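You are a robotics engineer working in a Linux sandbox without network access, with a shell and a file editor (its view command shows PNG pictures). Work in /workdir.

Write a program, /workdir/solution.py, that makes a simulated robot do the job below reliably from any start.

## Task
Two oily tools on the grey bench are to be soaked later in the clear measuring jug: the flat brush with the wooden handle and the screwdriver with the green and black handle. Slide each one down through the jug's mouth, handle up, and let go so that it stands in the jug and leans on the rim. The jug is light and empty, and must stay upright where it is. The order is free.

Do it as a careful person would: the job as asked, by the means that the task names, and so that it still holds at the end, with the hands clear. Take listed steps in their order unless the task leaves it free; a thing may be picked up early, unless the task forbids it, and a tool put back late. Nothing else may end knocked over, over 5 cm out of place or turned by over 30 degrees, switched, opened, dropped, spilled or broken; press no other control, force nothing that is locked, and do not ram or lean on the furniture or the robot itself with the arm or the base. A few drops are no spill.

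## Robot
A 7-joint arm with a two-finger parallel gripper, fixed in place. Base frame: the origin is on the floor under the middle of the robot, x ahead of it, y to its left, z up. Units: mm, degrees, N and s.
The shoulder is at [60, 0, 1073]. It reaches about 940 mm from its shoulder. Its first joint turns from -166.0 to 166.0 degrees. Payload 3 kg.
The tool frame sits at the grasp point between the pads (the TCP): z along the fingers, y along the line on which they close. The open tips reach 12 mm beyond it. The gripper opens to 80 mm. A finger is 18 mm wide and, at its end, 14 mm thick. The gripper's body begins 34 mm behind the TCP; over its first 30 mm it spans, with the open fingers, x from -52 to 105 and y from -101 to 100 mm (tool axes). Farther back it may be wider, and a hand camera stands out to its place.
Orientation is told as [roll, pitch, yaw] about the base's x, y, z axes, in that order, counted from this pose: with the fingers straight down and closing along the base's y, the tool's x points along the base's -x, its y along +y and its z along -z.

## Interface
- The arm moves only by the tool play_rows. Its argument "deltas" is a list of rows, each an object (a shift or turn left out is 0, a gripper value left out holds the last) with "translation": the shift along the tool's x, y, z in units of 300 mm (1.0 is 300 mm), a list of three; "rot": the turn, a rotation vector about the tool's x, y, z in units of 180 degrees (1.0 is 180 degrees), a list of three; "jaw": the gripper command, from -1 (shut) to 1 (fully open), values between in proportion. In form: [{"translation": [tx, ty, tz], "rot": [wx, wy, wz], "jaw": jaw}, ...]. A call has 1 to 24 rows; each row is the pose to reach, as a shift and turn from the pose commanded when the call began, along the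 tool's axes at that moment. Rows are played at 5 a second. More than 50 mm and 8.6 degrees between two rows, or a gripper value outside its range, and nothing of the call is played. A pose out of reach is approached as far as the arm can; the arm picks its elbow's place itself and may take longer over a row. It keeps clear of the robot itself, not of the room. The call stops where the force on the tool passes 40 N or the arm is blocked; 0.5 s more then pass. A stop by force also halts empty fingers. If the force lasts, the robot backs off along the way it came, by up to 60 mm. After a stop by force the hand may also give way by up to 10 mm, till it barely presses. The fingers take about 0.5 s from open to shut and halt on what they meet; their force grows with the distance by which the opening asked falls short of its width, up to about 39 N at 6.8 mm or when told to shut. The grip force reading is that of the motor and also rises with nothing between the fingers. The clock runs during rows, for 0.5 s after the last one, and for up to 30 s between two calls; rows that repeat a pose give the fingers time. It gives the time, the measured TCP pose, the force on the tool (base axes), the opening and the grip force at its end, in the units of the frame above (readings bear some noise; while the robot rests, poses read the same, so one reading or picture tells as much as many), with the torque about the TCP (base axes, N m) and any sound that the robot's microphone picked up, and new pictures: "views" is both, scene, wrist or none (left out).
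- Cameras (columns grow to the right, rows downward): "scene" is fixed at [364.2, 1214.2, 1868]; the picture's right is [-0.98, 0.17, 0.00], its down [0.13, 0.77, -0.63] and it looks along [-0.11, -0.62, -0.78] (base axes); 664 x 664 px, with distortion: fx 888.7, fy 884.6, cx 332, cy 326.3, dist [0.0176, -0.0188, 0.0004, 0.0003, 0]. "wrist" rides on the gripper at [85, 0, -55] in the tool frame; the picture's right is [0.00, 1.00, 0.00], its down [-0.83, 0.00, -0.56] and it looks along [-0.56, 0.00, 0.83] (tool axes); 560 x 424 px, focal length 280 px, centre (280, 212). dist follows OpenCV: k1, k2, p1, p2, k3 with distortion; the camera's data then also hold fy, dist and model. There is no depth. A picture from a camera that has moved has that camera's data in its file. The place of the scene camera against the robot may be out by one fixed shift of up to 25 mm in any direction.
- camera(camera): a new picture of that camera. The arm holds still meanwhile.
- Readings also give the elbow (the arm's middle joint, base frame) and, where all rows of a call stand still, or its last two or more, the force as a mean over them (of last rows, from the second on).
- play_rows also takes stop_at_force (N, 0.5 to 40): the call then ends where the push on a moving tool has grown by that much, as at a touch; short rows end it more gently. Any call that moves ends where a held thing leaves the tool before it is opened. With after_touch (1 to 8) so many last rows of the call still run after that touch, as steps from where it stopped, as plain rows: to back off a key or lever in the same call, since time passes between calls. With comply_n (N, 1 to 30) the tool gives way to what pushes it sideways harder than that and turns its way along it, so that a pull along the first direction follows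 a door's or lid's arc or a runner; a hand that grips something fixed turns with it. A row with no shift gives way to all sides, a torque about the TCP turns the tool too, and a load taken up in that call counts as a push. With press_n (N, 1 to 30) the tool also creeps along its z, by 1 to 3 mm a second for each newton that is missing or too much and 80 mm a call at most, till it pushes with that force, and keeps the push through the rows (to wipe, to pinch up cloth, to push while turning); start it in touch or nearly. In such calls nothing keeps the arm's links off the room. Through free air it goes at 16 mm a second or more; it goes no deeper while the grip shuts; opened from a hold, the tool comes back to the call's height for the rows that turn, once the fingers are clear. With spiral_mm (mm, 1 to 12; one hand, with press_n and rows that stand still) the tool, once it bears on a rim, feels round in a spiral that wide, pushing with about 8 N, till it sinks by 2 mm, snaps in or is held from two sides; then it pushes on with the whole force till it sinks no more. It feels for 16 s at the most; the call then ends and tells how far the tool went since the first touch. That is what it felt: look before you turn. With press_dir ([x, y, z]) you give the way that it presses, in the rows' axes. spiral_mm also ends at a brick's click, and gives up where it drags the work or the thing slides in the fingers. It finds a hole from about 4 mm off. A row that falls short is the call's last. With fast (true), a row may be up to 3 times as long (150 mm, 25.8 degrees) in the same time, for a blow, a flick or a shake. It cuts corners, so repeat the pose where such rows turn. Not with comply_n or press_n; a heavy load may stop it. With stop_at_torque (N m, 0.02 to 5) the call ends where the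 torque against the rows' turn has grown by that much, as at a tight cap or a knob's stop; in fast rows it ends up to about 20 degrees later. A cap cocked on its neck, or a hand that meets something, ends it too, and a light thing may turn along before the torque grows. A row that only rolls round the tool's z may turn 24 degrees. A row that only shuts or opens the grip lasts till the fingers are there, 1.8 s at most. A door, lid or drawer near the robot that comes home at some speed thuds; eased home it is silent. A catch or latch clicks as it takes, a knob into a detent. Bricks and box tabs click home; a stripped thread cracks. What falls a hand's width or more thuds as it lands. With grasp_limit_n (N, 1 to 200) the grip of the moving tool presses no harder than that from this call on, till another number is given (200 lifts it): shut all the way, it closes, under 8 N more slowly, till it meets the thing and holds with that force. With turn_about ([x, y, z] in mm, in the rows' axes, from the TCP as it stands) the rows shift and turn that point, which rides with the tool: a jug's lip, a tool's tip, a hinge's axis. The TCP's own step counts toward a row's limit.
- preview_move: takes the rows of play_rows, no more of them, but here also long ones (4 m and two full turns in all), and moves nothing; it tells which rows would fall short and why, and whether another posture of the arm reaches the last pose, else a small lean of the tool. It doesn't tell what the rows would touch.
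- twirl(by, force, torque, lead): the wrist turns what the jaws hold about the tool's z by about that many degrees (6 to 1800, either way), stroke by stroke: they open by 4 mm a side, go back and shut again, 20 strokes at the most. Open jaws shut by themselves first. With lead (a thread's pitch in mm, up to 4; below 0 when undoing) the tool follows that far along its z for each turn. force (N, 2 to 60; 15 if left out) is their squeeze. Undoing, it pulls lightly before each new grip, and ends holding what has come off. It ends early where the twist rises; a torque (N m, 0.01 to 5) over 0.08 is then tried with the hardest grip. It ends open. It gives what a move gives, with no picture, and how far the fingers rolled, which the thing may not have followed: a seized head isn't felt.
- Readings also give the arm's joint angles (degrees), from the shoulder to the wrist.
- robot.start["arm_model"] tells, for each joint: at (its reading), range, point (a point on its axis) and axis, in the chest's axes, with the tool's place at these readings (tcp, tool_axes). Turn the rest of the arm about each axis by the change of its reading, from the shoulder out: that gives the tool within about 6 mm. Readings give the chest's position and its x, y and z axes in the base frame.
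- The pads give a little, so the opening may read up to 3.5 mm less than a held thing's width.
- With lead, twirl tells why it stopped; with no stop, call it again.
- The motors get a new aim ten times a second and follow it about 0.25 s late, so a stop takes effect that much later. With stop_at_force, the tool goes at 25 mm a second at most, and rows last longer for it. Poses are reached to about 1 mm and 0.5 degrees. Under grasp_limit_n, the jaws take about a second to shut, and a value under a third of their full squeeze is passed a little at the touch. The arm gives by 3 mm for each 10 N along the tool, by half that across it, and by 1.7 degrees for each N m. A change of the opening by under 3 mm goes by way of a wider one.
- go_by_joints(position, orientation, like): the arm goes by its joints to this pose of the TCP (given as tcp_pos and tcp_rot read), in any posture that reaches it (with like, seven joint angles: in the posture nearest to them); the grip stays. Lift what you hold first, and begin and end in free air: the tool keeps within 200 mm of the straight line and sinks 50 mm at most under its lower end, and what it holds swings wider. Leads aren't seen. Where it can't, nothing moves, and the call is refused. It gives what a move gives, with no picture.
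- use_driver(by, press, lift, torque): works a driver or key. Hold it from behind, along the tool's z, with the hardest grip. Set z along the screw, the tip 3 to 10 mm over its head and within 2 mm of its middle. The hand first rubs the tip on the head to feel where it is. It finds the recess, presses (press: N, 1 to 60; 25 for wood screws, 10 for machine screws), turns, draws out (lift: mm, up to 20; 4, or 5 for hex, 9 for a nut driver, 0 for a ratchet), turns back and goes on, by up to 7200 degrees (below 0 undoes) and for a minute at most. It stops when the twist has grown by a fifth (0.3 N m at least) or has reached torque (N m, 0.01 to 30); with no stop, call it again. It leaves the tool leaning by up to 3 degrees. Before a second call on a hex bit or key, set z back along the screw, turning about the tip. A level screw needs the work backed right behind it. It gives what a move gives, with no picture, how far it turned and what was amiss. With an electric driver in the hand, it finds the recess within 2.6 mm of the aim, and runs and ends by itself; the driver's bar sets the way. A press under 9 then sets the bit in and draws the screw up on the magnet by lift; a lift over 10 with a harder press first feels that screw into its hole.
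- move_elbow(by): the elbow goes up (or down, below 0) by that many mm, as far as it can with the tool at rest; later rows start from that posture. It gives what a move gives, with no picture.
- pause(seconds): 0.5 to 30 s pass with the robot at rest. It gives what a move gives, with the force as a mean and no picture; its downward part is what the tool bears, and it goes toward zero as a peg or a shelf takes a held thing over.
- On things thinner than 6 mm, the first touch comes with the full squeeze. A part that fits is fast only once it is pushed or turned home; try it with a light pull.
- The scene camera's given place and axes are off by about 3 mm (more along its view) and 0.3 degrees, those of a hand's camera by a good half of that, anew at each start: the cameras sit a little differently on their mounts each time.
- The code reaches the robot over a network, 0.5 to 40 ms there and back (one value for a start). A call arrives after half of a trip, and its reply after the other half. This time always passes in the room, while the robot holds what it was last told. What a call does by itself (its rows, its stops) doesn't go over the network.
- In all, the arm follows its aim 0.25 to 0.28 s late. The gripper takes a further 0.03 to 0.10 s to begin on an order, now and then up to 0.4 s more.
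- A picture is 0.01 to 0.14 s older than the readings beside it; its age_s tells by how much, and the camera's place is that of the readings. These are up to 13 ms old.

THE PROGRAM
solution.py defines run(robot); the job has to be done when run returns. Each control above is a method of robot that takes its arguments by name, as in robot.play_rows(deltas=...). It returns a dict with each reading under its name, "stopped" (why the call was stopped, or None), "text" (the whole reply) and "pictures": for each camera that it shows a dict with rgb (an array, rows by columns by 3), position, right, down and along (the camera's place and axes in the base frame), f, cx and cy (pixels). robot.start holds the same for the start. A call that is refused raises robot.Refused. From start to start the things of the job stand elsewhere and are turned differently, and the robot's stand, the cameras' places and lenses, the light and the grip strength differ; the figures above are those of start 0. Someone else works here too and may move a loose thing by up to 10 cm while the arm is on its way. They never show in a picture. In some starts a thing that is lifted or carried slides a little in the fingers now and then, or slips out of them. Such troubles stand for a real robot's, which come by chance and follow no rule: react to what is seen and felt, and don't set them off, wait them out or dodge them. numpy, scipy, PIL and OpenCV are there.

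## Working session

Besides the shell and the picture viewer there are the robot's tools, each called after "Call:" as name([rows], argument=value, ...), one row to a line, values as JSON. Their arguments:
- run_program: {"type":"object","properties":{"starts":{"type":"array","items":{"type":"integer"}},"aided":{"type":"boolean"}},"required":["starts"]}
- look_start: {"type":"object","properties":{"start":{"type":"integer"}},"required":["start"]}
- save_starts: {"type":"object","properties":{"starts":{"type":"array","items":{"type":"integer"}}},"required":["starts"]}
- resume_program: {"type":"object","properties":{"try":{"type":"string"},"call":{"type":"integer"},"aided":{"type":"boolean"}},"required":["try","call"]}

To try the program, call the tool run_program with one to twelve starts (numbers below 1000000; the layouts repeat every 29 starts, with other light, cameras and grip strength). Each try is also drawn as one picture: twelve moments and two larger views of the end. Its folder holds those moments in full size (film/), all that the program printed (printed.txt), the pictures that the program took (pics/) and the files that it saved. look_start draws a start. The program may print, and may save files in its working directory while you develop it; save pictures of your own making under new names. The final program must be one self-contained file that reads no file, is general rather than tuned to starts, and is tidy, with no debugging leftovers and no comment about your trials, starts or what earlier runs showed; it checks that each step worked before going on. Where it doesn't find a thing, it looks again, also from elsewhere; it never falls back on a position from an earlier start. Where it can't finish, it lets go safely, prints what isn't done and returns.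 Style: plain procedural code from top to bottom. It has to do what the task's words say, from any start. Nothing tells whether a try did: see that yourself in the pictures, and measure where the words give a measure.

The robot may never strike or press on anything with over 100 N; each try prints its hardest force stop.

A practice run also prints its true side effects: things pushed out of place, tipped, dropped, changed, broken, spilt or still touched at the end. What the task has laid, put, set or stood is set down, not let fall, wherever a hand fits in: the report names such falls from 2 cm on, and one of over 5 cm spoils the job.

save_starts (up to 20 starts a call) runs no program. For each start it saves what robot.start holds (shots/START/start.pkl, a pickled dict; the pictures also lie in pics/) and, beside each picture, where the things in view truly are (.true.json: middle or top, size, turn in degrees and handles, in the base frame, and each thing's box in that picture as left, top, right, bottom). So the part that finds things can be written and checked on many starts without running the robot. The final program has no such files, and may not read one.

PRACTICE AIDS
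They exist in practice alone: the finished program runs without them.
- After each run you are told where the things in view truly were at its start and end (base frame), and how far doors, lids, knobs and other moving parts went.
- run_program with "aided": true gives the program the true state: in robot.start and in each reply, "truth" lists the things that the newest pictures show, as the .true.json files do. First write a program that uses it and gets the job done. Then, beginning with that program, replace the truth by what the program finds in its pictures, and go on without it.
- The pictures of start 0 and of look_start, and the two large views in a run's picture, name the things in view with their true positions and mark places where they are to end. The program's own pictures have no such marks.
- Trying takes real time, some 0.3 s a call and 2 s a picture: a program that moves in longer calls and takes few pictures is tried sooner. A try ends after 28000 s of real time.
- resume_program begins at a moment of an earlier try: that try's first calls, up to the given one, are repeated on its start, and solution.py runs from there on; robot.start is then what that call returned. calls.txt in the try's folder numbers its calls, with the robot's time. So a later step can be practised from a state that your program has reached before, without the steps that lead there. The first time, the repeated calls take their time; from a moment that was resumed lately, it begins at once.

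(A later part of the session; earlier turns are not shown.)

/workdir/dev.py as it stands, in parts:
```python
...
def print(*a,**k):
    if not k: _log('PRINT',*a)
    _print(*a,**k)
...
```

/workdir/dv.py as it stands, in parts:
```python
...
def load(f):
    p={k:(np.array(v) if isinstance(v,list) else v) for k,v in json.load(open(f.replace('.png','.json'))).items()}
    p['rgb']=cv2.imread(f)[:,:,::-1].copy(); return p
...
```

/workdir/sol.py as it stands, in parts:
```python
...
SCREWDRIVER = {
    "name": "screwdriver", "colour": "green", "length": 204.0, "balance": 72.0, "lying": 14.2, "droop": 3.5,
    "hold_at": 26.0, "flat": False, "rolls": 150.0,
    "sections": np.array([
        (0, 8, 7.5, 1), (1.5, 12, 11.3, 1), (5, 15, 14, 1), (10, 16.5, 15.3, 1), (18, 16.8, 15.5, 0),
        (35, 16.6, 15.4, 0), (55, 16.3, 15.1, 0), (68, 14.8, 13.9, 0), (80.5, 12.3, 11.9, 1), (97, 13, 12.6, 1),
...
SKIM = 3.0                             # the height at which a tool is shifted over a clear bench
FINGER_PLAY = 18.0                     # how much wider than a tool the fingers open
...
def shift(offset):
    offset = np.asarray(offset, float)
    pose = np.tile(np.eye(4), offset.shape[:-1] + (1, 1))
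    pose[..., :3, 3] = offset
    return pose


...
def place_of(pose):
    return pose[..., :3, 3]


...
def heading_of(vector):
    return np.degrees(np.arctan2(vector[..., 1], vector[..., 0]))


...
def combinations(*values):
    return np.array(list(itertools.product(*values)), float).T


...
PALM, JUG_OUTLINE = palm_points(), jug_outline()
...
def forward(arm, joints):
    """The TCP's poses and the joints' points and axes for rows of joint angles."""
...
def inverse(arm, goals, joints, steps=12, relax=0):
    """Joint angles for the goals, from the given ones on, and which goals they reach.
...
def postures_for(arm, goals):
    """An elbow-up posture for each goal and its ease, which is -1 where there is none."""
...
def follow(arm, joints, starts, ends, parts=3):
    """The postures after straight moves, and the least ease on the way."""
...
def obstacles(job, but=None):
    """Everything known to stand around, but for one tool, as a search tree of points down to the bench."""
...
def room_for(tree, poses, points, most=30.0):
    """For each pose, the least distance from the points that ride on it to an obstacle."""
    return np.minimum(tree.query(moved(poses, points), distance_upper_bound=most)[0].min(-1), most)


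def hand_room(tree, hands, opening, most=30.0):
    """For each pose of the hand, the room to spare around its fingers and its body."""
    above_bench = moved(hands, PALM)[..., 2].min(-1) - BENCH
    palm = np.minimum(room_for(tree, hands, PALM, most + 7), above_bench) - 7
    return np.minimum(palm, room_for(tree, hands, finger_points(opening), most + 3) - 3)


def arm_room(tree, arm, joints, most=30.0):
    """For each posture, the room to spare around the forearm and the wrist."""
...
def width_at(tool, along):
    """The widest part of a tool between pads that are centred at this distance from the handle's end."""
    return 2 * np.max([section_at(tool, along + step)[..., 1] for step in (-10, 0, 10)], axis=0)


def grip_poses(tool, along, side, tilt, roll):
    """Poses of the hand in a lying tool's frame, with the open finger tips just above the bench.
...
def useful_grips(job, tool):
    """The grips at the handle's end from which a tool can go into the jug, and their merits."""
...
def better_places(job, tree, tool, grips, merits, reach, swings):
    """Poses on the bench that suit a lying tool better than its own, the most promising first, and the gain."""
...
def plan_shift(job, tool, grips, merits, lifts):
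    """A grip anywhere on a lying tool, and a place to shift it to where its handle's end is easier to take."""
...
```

Call:
run_program(starts=[116,118,120,121,122,125,128,129,130,132,135,137], aided=true)

```text
start 116: the program ran to its end; ended at 247 s after 143 calls; force stops 0; side effects: none; picture: runs/019_start116/film.png
truly, at the start (base frame, mm): chip brush middle [359.0, 695.0, 738.0], turned 150.0 degrees; measuring jug middle [356.0, 484.0, 802.0], turned 40.0 degrees; cross screwdriver middle [364.0, 178.0, 745.0], turned 22.0 degrees
truly, at the end (base frame, mm): chip brush middle [309.0, 494.0, 841.0], turned -30.0 degrees; measuring jug middle [356.0, 484.0, 802.0], turned 40.0 degrees; cross screwdriver middle [346.0, 478.0, 824.0], turned -119.0 degrees; milled heart middle [536.0, 415.0, 743.0], turned -86.0 degrees; milled heart middle [536.0, 349.0, 743.0], turned -93.0 degrees; parts tray middle [535.0, 351.0, 739.0], turned -89.0 degrees; aluminium blank middle [510.0, 153.0, 771.0], turned -90.0 degrees
truly, parts that move: light switch turns from 0 (shut) to 60 (open) degrees: 60 at the start, 60 to 60 on the way, 60 at the end; main switch turns from 0 (shut) to 90 (open) degrees: 90 at the start, 90 to 90 on the way, 90 at the end; vice switch turns from 0 (shut) to 60 (open) degrees: 0 at the start, 0 to 0 on the way, 0 at the end
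Both tools stand in the jug.

start 118: the program ran to its end; ended at 239 s after 139 calls; force stops 0; side effects: none; picture: runs/019_start118/film.png
truly, at the start (base frame, mm): chip brush middle [481.0, 710.0, 738.0], turned -126.0 degrees; measuring jug middle [301.0, 438.0, 802.0], turned 41.0 degrees; cross screwdriver middle [429.0, -35.0, 745.0], turned -76.0 degrees
truly, at the end (base frame, mm): chip brush middle [262.0, 455.0, 841.0], turned -45.0 degrees; measuring jug middle [301.0, 437.0, 802.0], turned 41.0 degrees; cross screwdriver middle [294.0, 430.0, 824.0], turned -137.0 degrees; milled heart middle [579.0, 378.0, 743.0], turned -93.0 degrees; milled heart middle [579.0, 444.0, 743.0], turned -86.0 degrees; parts tray middle [578.0, 380.0, 739.0], turned -89.0 degrees
truly, parts that move: light switch turns from 0 (shut) to 60 (open) degrees: 60 at the start, 60 to 60 on the way, 60 at the end; vice switch turns from 0 (shut) to 60 (open) degrees: 0 at the start, 0 to 0 on the way, 0 at the end; main switch turns from 0 (shut) to 90 (open) degrees: 90 at the start, 90 to 90 on the way, 90 at the end; program switch turns from 0 (shut) to 60 (open) degrees: 0 at the start, 0 to 0 on the way, 0 at the end; table button slides from 0 (shut) to 4 (open) mm: -0 at the start, -0 to -0 on the way, -0 at the end; reset button slides from 0 (shut) to 4 (open) mm: -0 at the start, -0 to -0 on the way, -0 at the end; stop button slides from 0 (shut) to 4 (open) mm: -0 at the start, -0 to -0 on the way, -0 at the end; start button slides from 0 (shut) to 4 (open) mm: -0 at the start, -0 to -0 on the way, -0 at the end
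Both tools stand in the jug.

start 120: the program ran to its end; ended at 246 s after 142 calls; force stops 0; side effects: none; picture: runs/019_start120/film.png
truly, at the start (base frame, mm): chip brush middle [514.0, 362.0, 738.0], turned 70.0 degrees; measuring jug middle [584.0, 126.0, 802.0], turned 171.0 degrees; cross screwdriver middle [909.0, -45.0, 745.0], turned -161.0 degrees
truly, at the end (base frame, mm): chip brush middle [624.0, 152.0, 840.0], turned -134.0 degrees; measuring jug middle [584.0, 126.0, 802.0], turned 171.0 degrees; cross screwdriver middle [601.0, 121.0, 824.0], turned 136.0 degrees; milled heart middle [756.0, 345.0, 743.0], turned 4.0 degrees
Both tools stand in the jug.

start 121: the program ran to its end; ended at 253 s after 143 calls; force stops 0; side effects: none; picture: runs/019_start121/film.png
truly, at the start (base frame, mm): chip brush middle [489.0, 686.0, 738.0], turned -142.0 degrees; measuring jug middle [331.0, 352.0, 802.0], turned -92.0 degrees; cross screwdriver middle [504.0, -45.0, 745.0], turned -176.0 degrees; aluminium blank middle [659.0, -2.0, 771.0], turned -90.0 degrees; aluminium blank middle [659.0, 83.0, 771.0], turned -90.0 degrees; main switch middle [602.0, -158.0, 795.0], turned to 90.0 degrees (shut 0.0, open 90.0); light switch middle [528.0, -155.0, 782.0], turned to 60.0 degrees (shut 0.0, open 60.0); aluminium blank middle [709.0, 83.0, 771.0], turned -90.0 degrees
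truly, at the end (base frame, mm): chip brush middle [305.0, 347.0, 837.0], turned 41.0 degrees; measuring jug middle [332.0, 352.0, 802.0], turned -92.0 degrees; cross screwdriver middle [331.0, 371.0, 824.0], turned -47.0 degrees
truly, parts that move: main switch turns from 0 (shut) to 90 (open) degrees: 90 at the start, 90 to 90 on the way, 90 at the end; light switch turns from 0 (shut) to 60 (open) degrees: 60 at the start, 60 to 60 on the way, 60 at the end; vice switch turns from 0 (shut) to 60 (open) degrees: 0 at the start, 0 to 0 on the way, 0 at the end; program switch turns from 0 (shut) to 60 (open) degrees: 0 at the start, 0 to 0 on the way, 0 at the end; table button slides from 0 (shut) to 4 (open) mm: -0 at the start, -0 to -0 on the way, -0 at the end; reset button slides from 0 (shut) to 4 (open) mm: -0 at the start, -0 to -0 on the way, -0 at the end; stop button slides from 0 (shut) to 4 (open) mm: -0 at the start, -0 to -0 on the way, -0 at the end
Both tools stand in the jug.

start 122: the program ran to its end; ended at 234 s after 137 calls; force stops 0; side effects: none; picture: runs/019_start122/film.png
truly, at the start (base frame, mm): chip brush middle [643.0, 632.0, 738.0], turned 14.0 degrees; measuring jug middle [484.0, 438.0, 802.0], turned -16.0 degrees; cross screwdriver middle [349.0, -123.0, 745.0], turned 99.0 degrees
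truly, at the end (base frame, mm): chip brush middle [434.0, 462.0, 840.0], turned -29.0 degrees; measuring jug middle [484.0, 438.0, 802.0], turned -16.0 degrees; cross screwdriver middle [473.0, 445.0, 824.0], turned -119.0 degrees; milled heart middle [636.0, 307.0, 743.0], turned -86.0 degrees; milled heart middle [636.0, 241.0, 743.0], turned -93.0 degrees; parts tray middle [635.0, 243.0, 739.0], turned -89.0 degrees
truly, parts that move: vice switch turns from 0 (shut) to 60 (open) degrees: 0 at the start, 0 to 0 on the way, 0 at the end; light switch turns from 0 (shut) to 60 (open) degrees: 60 at the start, 60 to 60 on the way, 60 at the end; program switch turns from 0 (shut) to 60 (open) degrees: 0 at the start, 0 to 0 on the way, 0 at the end; main switch turns from 0 (shut) to 90 (open) degrees: 90 at the start, 90 to 90 on the way, 90 at the end; table button slides from 0 (shut) to 4 (open) mm: -0 at the start, -0 to -0 on the way, -0 at the end; reset button slides from 0 (shut) to 4 (open) mm: -0 at the start, -0 to -0 on the way, -0 at the end; stop button slides from 0 (shut) to 4 (open) mm: -0 at the start, -0 to -0 on the way, -0 at the end; start button slides from 0 (shut) to 4 (open) mm: -0 at the start, -0 to -0 on the way, -0 at the end
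Both tools stand in the jug.

start 125: the program ran to its end; ended at 64 s after 32 calls; force stops 0; side effects: none; picture: runs/019_start125/film.png
truly, at the start (base frame, mm): chip brush middle [665.0, 493.0, 738.0], turned 12.0 degrees; measuring jug middle [326.0, 367.0, 802.0], turned 151.0 degrees; cross screwdriver middle [523.0, 34.0, 745.0], turned 88.0 degrees; light switch middle [528.0, -155.0, 782.0], turned to 60.0 degrees (shut 0.0, open 60.0); vice switch middle [528.0, -225.0, 782.0], turned to 0.0 degrees (shut 0.0, open 60.0)
truly, at the end (base frame, mm): chip brush middle [665.0, 493.0, 738.0], turned 12.0 degrees; measuring jug middle [326.0, 367.0, 802.0], turned 151.0 degrees; cross screwdriver middle [443.0, 83.0, 745.0], turned 87.0 degrees; light switch middle [528.0, -155.0, 782.0], turned to 60.0 degrees (shut 0.0, open 60.0); aluminium blank middle [602.0, -3.0, 771.0], turned -90.0 degrees; aluminium blank middle [602.0, 82.0, 771.0], turned -90.0 degrees; main switch middle [602.0, -158.0, 795.0], turned to 90.0 degrees (shut 0.0, open 90.0); blank rack middle [627.0, 40.0, 741.0], turned -90.0 degrees; vice switch middle [528.0, -225.0, 782.0], turned to 0.0 degrees (shut 0.0, open 60.0); aluminium blank middle [652.0, 82.0, 771.0], turned -90.0 degrees; program switch middle [528.0, -300.0, 782.0], turned to 0.0 degrees (shut 0.0, open 60.0); milled heart middle [628.0, 278.0, 743.0], turned -93.0 degrees; parts tray middle [627.0, 280.0, 739.0], turned -89.0 degrees; milled heart middle [628.0, 344.0, 743.0], turned -86.0 degrees
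truly, parts that move: light switch turns from 0 (shut) to 60 (open) degrees: 60 at the start, 60 to 60 on the way, 60 at the end; vice switch turns from 0 (shut) to 60 (open) degrees: 0 at the start, 0 to 0 on the way, 0 at the end; main switch turns from 0 (shut) to 90 (open) degrees: 90 at the start, 90 to 90 on the way, 90 at the end; program switch turns from 0 (shut) to 60 (open) degrees: 0 at the start, 0 to 0 on the way, 0 at the end; table button slides from 0 (shut) to 4 (open) mm: -0 at the start, -0 to -0 on the way, -0 at the end; reset button slides from 0 (shut) to 4 (open) mm: -0 at the start, -0 to -0 on the way, -0 at the end
Trouble: there is no clear way for the arm.
Trouble: there is no clear way for the arm.
Trouble: there is no clear way for the arm.
Trouble: there is no clear way for the arm.
Trouble: there is no clear way for the arm.
Trouble: there is no clear way for the arm.
Trouble: there is no clear way for the arm.
Trouble: there is no clear way for the arm.
Trouble: there is no clear way for the arm.
Trouble: there is no clear way for the arm.
Trouble: there is no clear way for the arm.
Trouble: there is no clear way for the arm.
Trouble: there is no clear way for the arm.
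Trouble: there is no clear way for the arm.
Trouble: there is no clear way for the arm.
Trouble: there is no clear way for the arm.
Trouble: there is no clear way for the arm.
Trouble: there is no clear way for the arm.
Trouble: there is no clear way for the arm.
Trouble: there is no clear way for the arm.
Trouble: there is no clear way for the arm.
Trouble: there is no clear way for the arm.
Trouble: there is no clear way for the arm.
Trouble: there is no clear way for the arm.
Trouble: there is no clear way for the arm.
Trouble: there is no clear way for the arm.
Trouble: there is no clear way for the arm.
Trouble: there is no clear way for the arm.
Trouble: there is no clear way for the arm.
Trouble: there is no clear way for the arm.
Not seen standing in the jug: the screwdriver and the brush.

start 128: the program ran to its end; ended at 646 s after 384 calls; force stops 0; side effects: none; picture: runs/019_start128/film.png
truly, at the start (base frame, mm): chip brush middle [906.0, 162.0, 738.0], turned 145.0 degrees; measuring jug middle [734.0, 39.0, 802.0], turned 45.0 degrees; cross screwdriver middle [518.0, 30.0, 745.0], turned 45.0 degrees; aluminium blank middle [594.0, -269.0, 771.0], turned -135.0 degrees; light switch middle [476.0, -412.0, 782.0], turned to 60.0 degrees (shut 0.0, open 60.0); aluminium blank middle [654.0, -209.0, 771.0], turned -135.0 degrees; main switch middle [526.0, -467.0, 795.0], turned to 90.0 degrees (shut 0.0, open 90.0); vice switch middle [427.0, -462.0, 782.0], turned to 0.0 degrees (shut 0.0, open 60.0); aluminium blank middle [689.0, -244.0, 771.0], turned -135.0 degrees; blank rack middle [641.0, -257.0, 741.0], turned -135.0 degrees; program switch middle [374.0, -515.0, 782.0], turned to 0.0 degrees (shut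 0.0, open 60.0)
truly, at the end (base frame, mm): chip brush middle [758.0, 18.0, 838.0], turned 165.0 degrees; measuring jug middle [735.0, 39.0, 802.0], turned 46.0 degrees; cross screwdriver middle [649.0, -34.0, 742.0], turned -98.0 degrees; aluminium blank middle [654.0, -209.0, 771.0], turned -135.0 degrees; aluminium blank middle [689.0, -244.0, 771.0], turned -135.0 degrees; milled heart middle [810.0, -89.0, 743.0], turned -138.0 degrees; parts tray middle [811.0, -87.0, 739.0], turned -134.0 degrees; milled heart middle [857.0, -42.0, 743.0], turned -131.0 degrees; aluminium blank middle [594.0, -269.0, 771.0], turned -135.0 degrees; blank rack middle [641.0, -257.0, 741.0], turned -135.0 degrees
truly, parts that move: light switch turns from 0 (shut) to 60 (open) degrees: 60 at the start, 60 to 60 on the way, 60 at the end; main switch turns from 0 (shut) to 90 (open) degrees: 90 at the start, 90 to 90 on the way, 90 at the end; vice switch turns from 0 (shut) to 60 (open) degrees: 0 at the start, 0 to 0 on the way, 0 at the end; program switch turns from 0 (shut) to 60 (open) degrees: 0 at the start, 0 to 0 on the way, 0 at the end
Trouble: the screwdriver slipped out of the fingers.
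Trouble: the handle of the screwdriver cannot be reached.
Trouble: the handle of the screwdriver cannot be reached.
Trouble: the handle of the screwdriver cannot be reached.
Trouble: the handle of the screwdriver cannot be reached.
Trouble: the handle of the screwdriver cannot be reached.
Trouble: the brush slipped out of the fingers.
Trouble: the handle of the screwdriver cannot be reached.
Trouble: the handle of the screwdriver cannot be reached.
Trouble: the handle of the screwdriver cannot be reached.
Trouble: the handle of the screwdriver cannot be reached.
Trouble: the handle of the screwdriver cannot be reached.
Trouble: the handle of the screwdriver cannot be reached.
Not seen standing in the jug: the screwdriver.

start 129: the program ran to its end; ended at 415 s after 250 calls; force stops 0; side effects: none; picture: runs/019_start129/film.png
truly, at the start (base frame, mm): chip brush middle [791.0, 181.0, 738.0], turned -40.0 degrees; measuring jug middle [584.0, 53.0, 802.0], turned 126.0 degrees; cross screwdriver middle [296.0, -256.0, 745.0], turned 19.0 degrees
truly, at the end (base frame, mm): chip brush middle [592.0, 64.0, 835.0], turned -115.0 degrees; measuring jug middle [586.0, 53.0, 802.0], turned 127.0 degrees; cross screwdriver middle [613.0, 42.0, 831.0], turned 179.0 degrees; aluminium blank middle [587.0, -258.0, 771.0], turned -135.0 degrees; milled heart middle [743.0, -138.0, 743.0], turned -138.0 degrees; parts tray middle [744.0, -136.0, 739.0], turned -134.0 degrees; milled heart middle [790.0, -91.0, 743.0], turned -131.0 degrees; aluminium blank middle [622.0, -293.0, 771.0], turned -135.0 degrees; aluminium blank middle [527.0, -318.0, 771.0], turned -135.0 degrees
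truly, parts that move: light switch turns from 0 (shut) to 60 (open) degrees: 60 at the start, 60 to 60 on the way, 60 at the end; vice switch turns from 0 (shut) to 60 (open) degrees: 0 at the start, 0 to 0 on the way, 0 at the end; main switch turns from 0 (shut) to 90 (open) degrees: 90 at the start, 90 to 90 on the way, 90 at the end; program switch turns from 0 (shut) to 60 (open) degrees: 0 at the start, 0 to 0 on the way, 0 at the end; table button slides from 0 (shut) to 4 (open) mm: -0 at the start, -0 to -0 on the way, -0 at the end; reset button slides from 0 (shut) to 4 (open) mm: -0 at the start, -0 to -0 on the way, -0 at the end; stop button slides from 0 (shut) to 4 (open) mm: -0 at the start, -0 to -0 on the way, -0 at the end; start button slides from 0 (shut) to 4 (open) mm: -0 at the start, -0 to -0 on the way, -0 at the end
Trouble: the screwdriver no longer lies where it lay.
Trouble: the brush slipped out of the fingers.
Trouble: the brush slipped out of the fingers.
Trouble: the brush slipped out of the fingers.
Both tools stand in the jug.

start 130: the program ran to its end; ended at 267 s after 157 calls; force stops 0; side effects: none; picture: runs/019_start130/film.png
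truly, at the start (base frame, mm): chip brush middle [786.0, 228.0, 738.0], turned 130.0 degrees; measuring jug middle [506.0, 66.0, 802.0], turned -128.0 degrees; cross screwdriver middle [239.0, -205.0, 745.0], turned 11.0 degrees; aluminium blank middle [443.0, -349.0, 771.0], turned -135.0 degrees; aluminium blank middle [503.0, -289.0, 771.0], turned -135.0 degrees; light switch middle [370.0, -448.0, 782.0], turned to 60.0 degrees (shut 0.0, open 60.0)
truly, at the end (base frame, mm): chip brush middle [476.0, 77.0, 841.0], turned 1.0 degrees; measuring jug middle [506.0, 66.0, 802.0], turned -128.0 degrees; cross screwdriver middle [515.0, 82.0, 824.0], turned -90.0 degrees; milled heart middle [707.0, -122.0, 743.0], turned -131.0 degrees; milled heart middle [660.0, -169.0, 743.0], turned -138.0 degrees; parts tray middle [660.0, -167.0, 739.0], turned -134.0 degrees
truly, parts that move: light switch turns from 0 (shut) to 60 (open) degrees: 60 at the start, 60 to 60 on the way, 60 at the end; vice switch turns from 0 (shut) to 60 (open) degrees: 0 at the start, 0 to 0 on the way, 0 at the end; main switch turns from 0 (shut) to 90 (open) degrees: 90 at the start, 90 to 90 on the way, 90 at the end; program switch turns from 0 (shut) to 60 (open) degrees: 0 at the start, 0 to 0 on the way, 0 at the end; table button slides from 0 (shut) to 4 (open) mm: -0 at the start, -0 to -0 on the way, -0 at the end; reset button slides from 0 (shut) to 4 (open) mm: -0 at the start, -0 to -0 on the way, -0 at the end; stop button slides from 0 (shut) to 4 (open) mm: -0 at the start, -0 to -0 on the way, -0 at the end
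Both tools stand in the jug.

start 132: the program ran to its end; ended at 100 s after 54 calls; force stops 0; side effects: none; picture: runs/019_start132/film.png
truly, at the start (base frame, mm): chip brush middle [439.0, 675.0, 738.0], turned -19.0 degrees; measuring jug middle [308.0, 458.0, 802.0], turned -74.0 degrees; cross screwdriver middle [345.0, 72.0, 745.0], turned 39.0 degrees
truly, at the end (base frame, mm): chip brush middle [439.0, 675.0, 738.0], turned -19.0 degrees; measuring jug middle [308.0, 458.0, 802.0], turned -74.0 degrees; cross screwdriver middle [293.0, 227.0, 738.0], turned -168.0 degrees; aluminium blank middle [510.0, 139.0, 771.0], turned -90.0 degrees; milled heart middle [536.0, 335.0, 743.0], turned -93.0 degrees; parts tray middle [535.0, 337.0, 739.0], turned -89.0 degrees; aluminium blank middle [560.0, 139.0, 771.0], turned -90.0 degrees; aluminium blank middle [510.0, 54.0, 771.0], turned -90.0 degrees; blank rack middle [535.0, 97.0, 741.0], turned -90.0 degrees; milled heart middle [536.0, 401.0, 743.0], turned -86.0 degrees
truly, parts that move: main switch turns from 0 (shut) to 90 (open) degrees: 90 at the start, 90 to 90 on the way, 90 at the end; vice switch turns from 0 (shut) to 60 (open) degrees: 0 at the start, 0 to 0 on the way, 0 at the end; light switch turns from 0 (shut) to 60 (open) degrees: 60 at the start, 60 to 60 on the way, 60 at the end; program switch turns from 0 (shut) to 60 (open) degrees: 0 at the start, 0 to 0 on the way, 0 at the end
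Trouble: the screwdriver no longer lies where it lay.
Trouble: there is no clear way for the arm.
Trouble: there is no clear way for the arm.
Trouble: there is no clear way for the arm.
Trouble: there is no clear way for the arm.
Trouble: there is no clear way for the arm.
Trouble: there is no clear way for the arm.
Trouble: there is no clear way for the arm.
Trouble: there is no clear way for the arm.
Trouble: there is no clear way for the arm.
Trouble: there is no clear way for the arm.
Trouble: there is no clear way for the arm.
Trouble: there is no clear way for the arm.
Trouble: there is no clear way for the arm.
Trouble: there is no clear way for the arm.
Trouble: there is no clear way for the arm.
Trouble: there is no clear way for the arm.
Trouble: there is no clear way for the arm.
Trouble: there is no clear way for the arm.
Trouble: there is no clear way for the arm.
Trouble: there is no clear way for the arm.
Trouble: there is no clear way for the arm.
Trouble: there is no clear way for the arm.
Trouble: there is no clear way for the arm.
Trouble: there is no clear way for the arm.
Trouble: there is no clear way for the arm.
Trouble: there is no clear way for the arm.
Trouble: there is no clear way for the arm.
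Trouble: there is no clear way for the arm.
Trouble: there is no clear way for the arm.
Not seen standing in the jug: the screwdriver and the brush.

start 135: the program ran to its end; ended at 178 s after 96 calls; force stops 0; side effects: chip brush is still touched; picture: runs/019_start135/film.png
truly, at the start (base frame, mm): chip brush middle [928.0, 129.0, 738.0], turned -150.0 degrees; measuring jug middle [662.0, 181.0, 802.0], turned -40.0 degrees; cross screwdriver middle [556.0, -11.0, 745.0], turned -46.0 degrees; aluminium blank middle [575.0, -217.0, 771.0], turned -135.0 degrees; milled heart middle [731.0, -97.0, 743.0], turned -138.0 degrees
truly, at the end (base frame, mm): chip brush middle [832.0, 133.0, 959.0], turned -118.0 degrees; measuring jug middle [662.0, 181.0, 802.0], turned -40.0 degrees; cross screwdriver middle [654.0, 192.0, 824.0], turned -153.0 degrees; milled heart middle [778.0, -51.0, 743.0], turned -131.0 degrees; milled heart middle [731.0, -97.0, 743.0], turned -138.0 degrees; parts tray middle [732.0, -95.0, 739.0], turned -134.0 degrees
truly, parts that move: light switch turns from 0 (shut) to 60 (open) degrees: 60 at the start, 60 to 60 on the way, 60 at the end; main switch turns from 0 (shut) to 90 (open) degrees: 90 at the start, 90 to 90 on the way, 90 at the end
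Trouble: the brush did not get over its new place.
Trouble: there is no clear way for the arm.
Trouble: there is no clear way for the arm.
Trouble: there is no clear way for the arm.
Trouble: there is no clear way for the arm.
Trouble: there is no clear way for the arm.
Trouble: there is no clear way for the arm.
Trouble: there is no clear way for the arm.
Trouble: there is no clear way for the arm.
Trouble: there is no clear way for the arm.
Trouble: there is no clear way for the arm.
Trouble: there is no clear way for the arm.
Trouble: there is no clear way for the arm.
Trouble: there is no clear way for the arm.
Trouble: there is no clear way for the arm.
Trouble: there is no clear way for the arm.
Trouble: there is no clear way for the arm.
Trouble: there is no clear way for the arm.
Trouble: there is no clear way for the arm.
Trouble: there is no clear way for the arm.
Trouble: there is no clear way for the arm.
Trouble: there is no clear way for the arm.
Trouble: there is no clear way for the arm.
Trouble: there is no clear way for the arm.
Trouble: there is no clear way for the arm.
Trouble: there is no clear way for the arm.
Trouble: there is no clear way for the arm.
Trouble: there is no clear way for the arm.
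Trouble: there is no clear way for the arm.
Trouble: there is no clear way for the arm.
Not seen standing in the jug: the brush.

start 137: the program ran to its end; ended at 253 s after 142 calls; force stops 0; side effects: none; picture: runs/019_start137/film.png
truly, at the start (base frame, mm): chip brush middle [350.0, 268.0, 738.0], turned -53.0 degrees; measuring jug middle [667.0, -38.0, 802.0], turned -165.0 degrees; cross screwdriver middle [892.0, 108.0, 745.0], turned -173.0 degrees
truly, at the end (base frame, mm): chip brush middle [717.0, -52.0, 841.0], turned 149.0 degrees; measuring jug middle [667.0, -38.0, 802.0], turned -165.0 degrees; cross screwdriver middle [683.0, -31.0, 824.0], turned -123.0 degrees
truly, parts that move: main switch turns from 0 (shut) to 90 (open) degrees: 90 at the start, 90 to 90 on the way, 90 at the end; light switch turns from 0 (shut) to 60 (open) degrees: 60 at the start, 60 to 60 on the way, 60 at the end
Both tools stand in the jug.
```

```bash
cd /workdir && python3 rep.py 019 | cut -c1-600
```

```text
116: drag3 sc@56/-0.45 sc@26/0.69 P23>60/h24 s.58 s.57 drag3 br@84/-0.26 br@30/0.64 P13>150/h37 s.52 s.49 [246 Both tools stand in jug.] sc [-19,-37,2] 30>62 r-3.3 br [-11,4,10] 16>148 r0.2
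118: drag3 sc@84/0.32 sc@26/0.69 P23>45/h24 s.51 s.49 drag3 br@154/0.0 br@30/0.64 P13>135/h37 s.52 s.47 [239 Both tools stand in jug.] sc [-31,-29,3] 30>43 r-1.6 br [-7,4,12] 17>133 r0.8
120: drag3 sc@182/0.06 sc@26/0.69 P23>-45/h24 s.59 s.57 drag3 br@140/0.0 br@30/0.64 P13>45/h37 s.51 s.51 [245 Both tools stand in jug.] sc [-28,30,3] 30>-45 r-1.7 br [1,3,11] 19>45 r0.7
121: drag3 sc@84/0.06 sc@26/0.55 P23>135/h34 s.40 s.39 drag3 br@140/0.0 br@30/0.64 P15>-135/h35 s.39 s.35 [252 Both tools stand in jug.] sc [29,-29,3] 30>133 r-2.0 br [4,7,12] 23>-139 r0.8
122: drag3 sc@42/0.55 sc@26/0.55 P23>60/h34 s.54 s.46 nodrag stroke br@30/0.64 P13>150/h37 s.48 s.43 [233 Both tools stand in jug.] sc [-19,-36,2] 30>61 r-2.5 br [-6,2,11] 19>149 r2.7
125: drag3 sc@13/0.31 [64 there is no clear way for arm.] [64 there is no clear way for arm.] [64 there is no clear way for arm.] [64 there is no clear way for arm.] [64 there is no clear way for arm.] [64 there is no clear way for arm.] [64 there is no clear way for arm.] [64 there is no clear way for arm.] [64 there is no clear way for arm.] [64 there is no clear way for arm.] [64 there is no clear way for arm.] [64 there is no clear way for arm.] [64 there is no clear way for arm.] [64 there is no clear way for arm.] [64 there is no clear way for arm.] [64 there is no clear way for arm.] [6
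128: drag3 sc@84/0.06 drag3 sc@84/0.06 sc@26/0.69 P23>15/h24 [127 screwdriver slipped out of fingers.] nodrag nostroke [147 handle of screwdriver cannot be reached.] nodrag nostroke [175 handle of screwdriver cannot be reached.] nodrag nostroke [208 handle of screwdriver cannot be reached.] nodrag nostroke [236 handle of screwdriver cannot be reached.] nodrag nostroke [263 handle of screwdriver cannot be reached.] drag220 br@196/-0.5 [312 brush slipped out of fingers.] drag220 br@196/-0.71 br@30/0.5 P22>-15/h38 P22>-15/h31 s.55 s.49 nodrag nostroke [470 handle of screwdriver cannot be reached.
129: drag3 sc@42/-0.45 sc@26/0.69 [85 screwdriver no longer lies where it lay.] drag3 sc@42/0.32 sc@26/0.69 P23>-0/h24 s.51 s.49 br@30/0.64 [247 brush slipped out of fingers.] br@30/0.64 [288 brush slipped out of fingers.] br@30/0.64 [332 brush slipped out of fingers.] br@30/0.64 P24>75/h29 P24>75/h22 s.42 s.39 JUG+2,+0 [414 Both tools stand in jug.] sc [-11,1,3] 20>0 r-1.6 br [-27,-27,17] 31>65 r1.6
130: drag3 sc@42/-0.45 sc@26/0.55 P23>90/h34 s.54 s.50 drag3 br@140/0.0 br@30/0.64 P13>180/h37 P13>180/h30 s.51 s.47 [267 Both tools stand in jug.] sc [0,-40,4] 29>89 r-1.1 br [-8,-1,12] 17>-179 r0.6
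132: drag3 sc@84/-0.45 [40 screwdriver no longer lies where it lay.] drag3 sc@84/-0.45 [99 there is no clear way for arm.] [99 there is no clear way for arm.] [99 there is no clear way for arm.] [99 there is no clear way for arm.] [99 there is no clear way for arm.] [99 there is no clear way for arm.] [99 there is no clear way for arm.] [99 there is no clear way for arm.] [99 there is no clear way for arm.] [99 there is no clear way for arm.] [99 there is no clear way for arm.] [99 there is no clear way for arm.] [99 there is no clear way for arm.] [99 there is no clear way for arm.] [99 there
135: sc@26/0.69 P23>30/h24 s.36 s.34 nodrag stroke drag220 br@168/0.0 [177 brush did not get over its new place.] [177 there is no clear way for arm.] [177 there is no clear way for arm.] [177 there is no clear way for arm.] [177 there is no clear way for arm.] [177 there is no clear way for arm.] [177 there is no clear way for arm.] [177 there is no clear way for arm.] [177 there is no clear way for arm.] [177 there is no clear way for arm.] [177 there is no clear way for arm.] [177 there is no clear way for arm.] [177 there is no clear way for arm.] [177 there is no clear way for arm.] [177 
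137: drag110 sc@182/0.06 drag3 sc@28/0.32 sc@26/0.55 P23>60/h34 s.62 s.57 br@30/0.64 P13>-30/h37 s.61 s.56 [252 Both tools stand in jug.] sc [-22,-36,3] 30>58 r-1.8 br [10,-3,10] 16>-30 r-0.0
```

```bash
cd /workdir; for s in 125 132 135; do echo == $s; grep -v "no clear way" runs/019_start$s/dev.txt | tail -14 | cut -c1-200; done; tail -8 runs/019_start125/calls.txt
```

```text
== 125
  0.0  lying brush 0.94 ([542, 477], 13) err mid [-13.1, 11.5, 0.5] dir [0.7, 0.0]
  0.0  jug v0 n1 0.55 [330, 364] 150 err [-8.8, 4.1] -1
 12.3 survey [330, 364] v4 t4.0
 12.3  jug v4 n4 0.57 [339, 361] 150 err [-0.2, 0.9] -1
 28.8 survey [510, 6] v8 t4.5
 28.8  lying screwdriver 0.82 ([519, -70], 87) err mid [-1.9, -0.5, -2.8] dir [-0.5, -3.5]
 28.8  grips [40.3, 39.1, 34.1, 29.8, 33.3, 21.8] edge 240 foot 110 t2.8
 28.8  DRAG ([429, -25], 87, '81.4', 'lift', 3.0) t3.2
 28.8 take screwdriver [13.4, 3.8, 10.4] z [0.31, -0.33, -0.89] D
 48.1  hover v9 0.82 gap 3.3 err mid [-4.5, 0.3, -2.9] dir [0.2, -3.5]
 52.1  holding w 25.4
 59.6 open; tip [101.3, -181.3, 7.7]
 64.4 PRINT Not seen standing in the jug: the screwdriver and the brush.
 64.4 cpu 31
== 132
 46.4    posture off [78, 3, -2, 118, -25, 68, -63] [63, 3, 13, 118, -26, 68, -63]
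 52.6 survey [305, 472] v13 t4.0
 52.6  jug v13 n4 0.60 [305, 472] -70 err [0.9, 0.1] 4
 65.6 survey [321, 52] v17 t4.2
 65.6  lying screwdriver 0.80 ([226, 52], 43) err mid [-1.1, 0.0, 4.3] dir [0.5, 3.6]
 65.6  grips [40.5, 39.2, 33.5, 31.3, 33.3, 22.1] edge 77 foot -59 t2.8
 65.6  DRAG ([394, 253], -167, '120.3', 'lift', 3.0) t2.6
 65.6 take screwdriver [83.8, 0.0, 2.9] z [-0.45, 0.0, -0.89] U
 82.3  hover v18 0.81 gap 0.6 err mid [-1.1, -0.1, 4.3] dir [0.3, 3.6]
 86.5  holding w 27.6
 95.0    stop 51 play_rows stopped in row 4: the force on the tool changed by as much as was asked; the commanded pose now lies on the ro [-0.7, -0.5, -0.4]
 95.0 open; tip [-109.1, -267.4, 6.4]
 99.8 PRINT Not seen standing in the jug: the screwdriver and the brush.
 99.8 cpu 39
== 135
122.1  hover v23 0.96 gap 1.2 err mid [-4.6, -0.2, 0.5] dir [-0.5, 0.0]
126.4    stop 72 play_rows stopped in row 6: the force on the tool changed by as much as was asked; the commanded pose now lies on the ro [-0.1, 0.2, 0.1]
126.4    slide short 5.7 [2, 75, 3, 50, 57, 42, 83]
141.0 survey [879, 126] v27 t4.1
141.0  lying brush 0.96 ([987, 184], -151) err mid [-4.7, 0.1, 0.5] dir [0.0, 0.0]
141.0  grips [32.7, 27.4, 25.7, 22.9, 21.2, 20.2, 18.5] edge 159 foot 115 t1.5
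141.0  DRAG ([507, -68], 29, '74.5', 'lift', 220) t3.9
141.0 take brush [168.0, 0.0, 5.0] z [0.0, 0.0, -1.0] U
164.8  hover v28 0.95 gap 0.4 err mid [-4.5, -0.2, 0.5] dir [0.1, 0.0]
169.0  holding w 50.2
177.7    slide short 168.3 [-32, 86, 98, 65, -90, 99, -209]
177.7 PRINT Trouble: the brush did not get over its new place.
177.7 PRINT Not seen standing in the jug: the brush.
177.7 cpu 44
25 50.8 s play_rows
26 52.1 s play_rows
27 53.2 s play_rows
28 58.3 s play_rows
29 59.6 s play_rows
30 61.0 s play_rows
31 63.0 s play_rows
32 64.4 s play_rows
```

```bash
cd /workdir && python3 - <<'E'
import cv2,numpy as np
ims=[cv2.imread('runs/019_start%d/film.png'%s)[600:] for s in (125,132,135,128)]
cv2.imwrite('v/a.png',cv2.resize(np.vstack(ims)[:,100:1230],None,fx=.8,fy=.8,interpolation=cv2.INTER_AREA))
E
```

```text
(no output)
```

View /workdir/v/a.png

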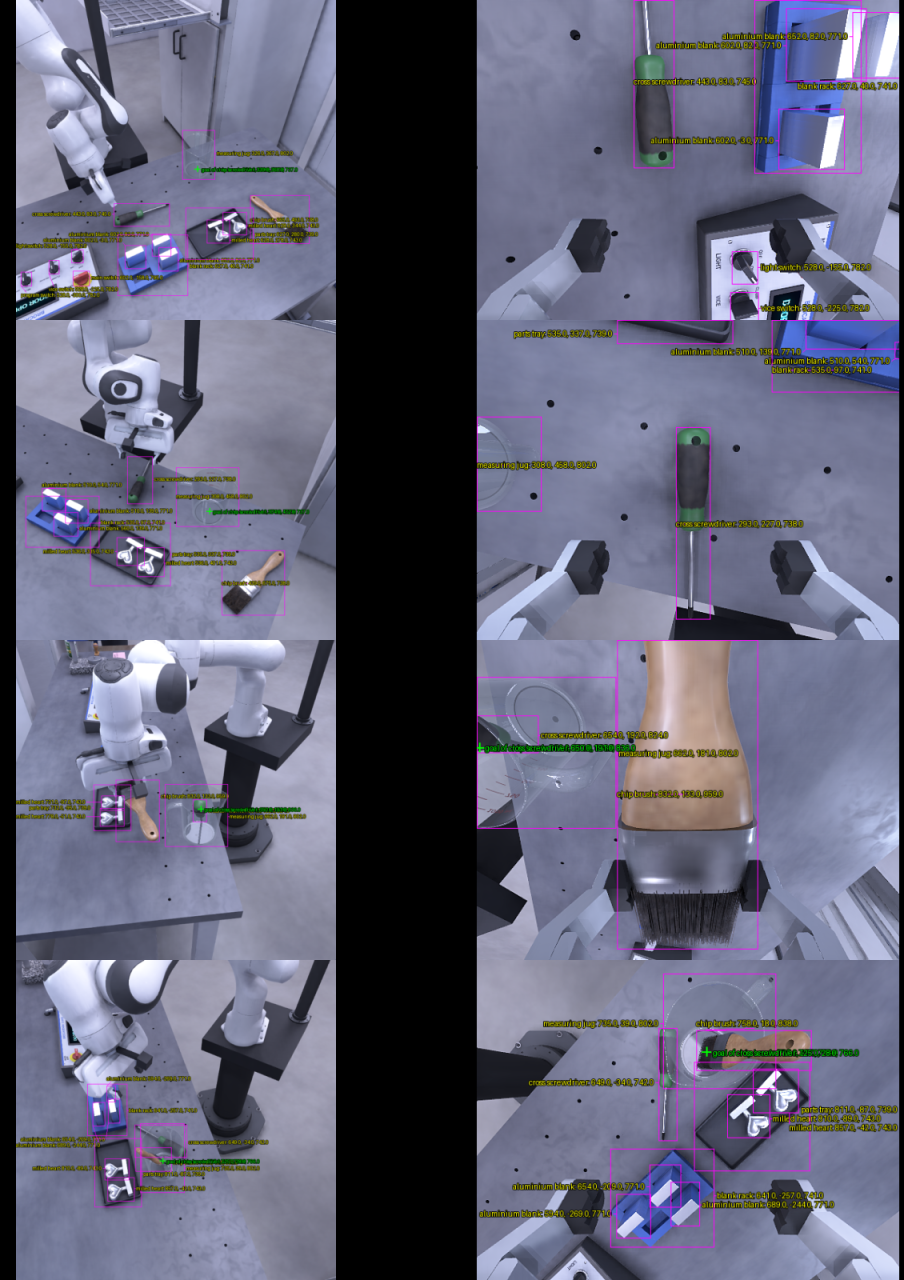

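```bash
cd /workdir && cat > t_dead.py <<'E'
import pickle
from sol import *
for d in ('125','132'):
    job=pickle.load(open('runs/019_start%s/dev.pkl'%d,'rb'))['jobs'][-1]; tool=SCREWDRIVER; arm=job['arm']
    g,m=useful_grips(job,tool); p=plan_shift(job,tool,g,m,(SKIM,110,220))
    start=job['lying']['screwdriver']@p['grip']; end=p['goal']@p['grip']
    q=inverse(arm,start[None],p['joints'])[0]; q,e=follow(arm,q,start[None],end[None],8); q,e=follow(arm,q,end[None],(shift(120*Z)@end)[None]); print(d,q.round(),e)
    del job['lying']['screwdriver']; tree=obstacles(job); job['opening']=80
    H=np.arange(0,300,40.); Q,ok=inverse(arm,shift(H[:,None]*Z)@shift(120*Z)@end,q[0]); hands=forward(arm,Q)[0]
    print(ok, arm_room(tree,arm,Q,60).round(), room_for(tree,hands,PALM,60).round(), forward(arm,Q)[1][0,5].round())
job=pickle.load(open('runs/019_start128/dev.pkl','rb'))['jobs'][3]; tool=SCREWDRIVER; pose=job['lying']['screwdriver']; print(place_of(pose),heading_of(pose[:3,0]),place_of(job['jug']))
tree=obstacles(job,but=tool); g,m=useful_grips(job,tool)
places=better_places(job,tree,tool,g,m,360,range(-180,180,30)); print(len(places[0]),places[1][:3])
for along,side in combinations(np.arange(14, tool["length"] - 12, 14), (0, 180)).T:
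    tilt=np.arange(-45,46,15.); hands=pose@grip_poses(tool,along+0*tilt,side+0*tilt,tilt,0*tilt); o=width_at(tool,along)+FINGER_PLAY
    j,e=postures_for(job['arm'],hands)
    if along>100: print(along,side,'hand',hand_room(tree,hands,o).round().astype(int),'arm',arm_room(tree,job['arm'],j).round().astype(int),'ease',e.round().astype(int))
E
python3 t_dead.py
```

```text
125 [[-120.   20.  113.  172.   22.   -3.   59.]] [1.90723829]
[ True  True  True False False False False False] [ 1.  7. 25. 52. 60. 60. 60. 60.] [60. 60. 60. 60. 60. 60. 60. 60.] [ 282.  -15. 1051.]
132 [[  52.   -8.  -16.  164. -112.   14.  -48.]] [9.59567996]
[ True  True False False  True  True  True  True] [17. -5. -1. 18. 35. 60. 60. 60.] [60. 60. 60. 60. 60. 60. 60. 60.] [ 276.  157. 1075.]
[660.99529587  70.16678511 748.59549485] -94.43425028866591 [725.44318182  28.08764822 730.        ]
180 [77.53954693 77.2352442  74.28848043]
112.0 0.0 hand [-25  -6  -6  -5  -6  -5  -6] arm [ -9  -2 -23 -45 -59 -63 -66] ease [52 56 58 58 58 56 52]
112.0 180.0 hand [ -5  -4  -5  -6  -6  -6 -25] arm [ -9  -2 -23 -45 -59 -63 -66] ease [53 57 56 42 33 29 16]
126.0 0.0 hand [-25  -7  -6  -6  -5  -6  -6] arm [-22   1 -11 -33 -52 -61 -64] ease [52 56 58 58 58 56 53]
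126.0 180.0 hand [ -3  -6  -4  -5  -5  -6 -25] arm [-22   1 -11 -33 -52 -61 -64] ease [52 56 56 43 34 29 16]
140.0 0.0 hand [-25  -6  -6  -6  -6  -6  -5] arm [-35 -12   2 -22 -43 -57 -62] ease [52 56 58 58 59 57 53]
140.0 180.0 hand [ -6  -4  -6  -4  -6  -6 -25] arm [-35 -12   2 -22 -43 -57 -62] ease [52 56 57 43 34 30 16]
154.0 0.0 hand [-25  -6  -6  -6  -6  -6  -6] arm [-48 -24   1  -9 -31 -50 -59] ease [51 56 58 59 58 57 53]
154.0 180.0 hand [ -6  -2  -5  -4  -6  -5 -25] arm [-47 -24   1  -9 -31 -50 -59] ease [52 56 58 44 35 31 17]
168.0 0.0 hand [-25  -6  -6  -6  -5  -5  -5] arm [-58 -36 -12   4 -20 -40 -54] ease [51 55 58 59 58 57 53]
168.0 180.0 hand [ -6  -6  -5  -5  -5  -5 -25] arm [-58 -36 -12   3 -20 -40 -54] ease [51 56 58 45 35 31 17]
182.0 0.0 hand [-25  -6  -6  -5  -5  -6  -6] arm [-66 -45 -23  -1  -7 -28 -45] ease [51 55 58 59 58 57 53]
182.0 180.0 hand [ -6  -6  -5  -6  -5  -6 -25] arm [-66 -44 -23  -1  -7 -28 -45] ease [51 55 58 45 36 32 17]
```

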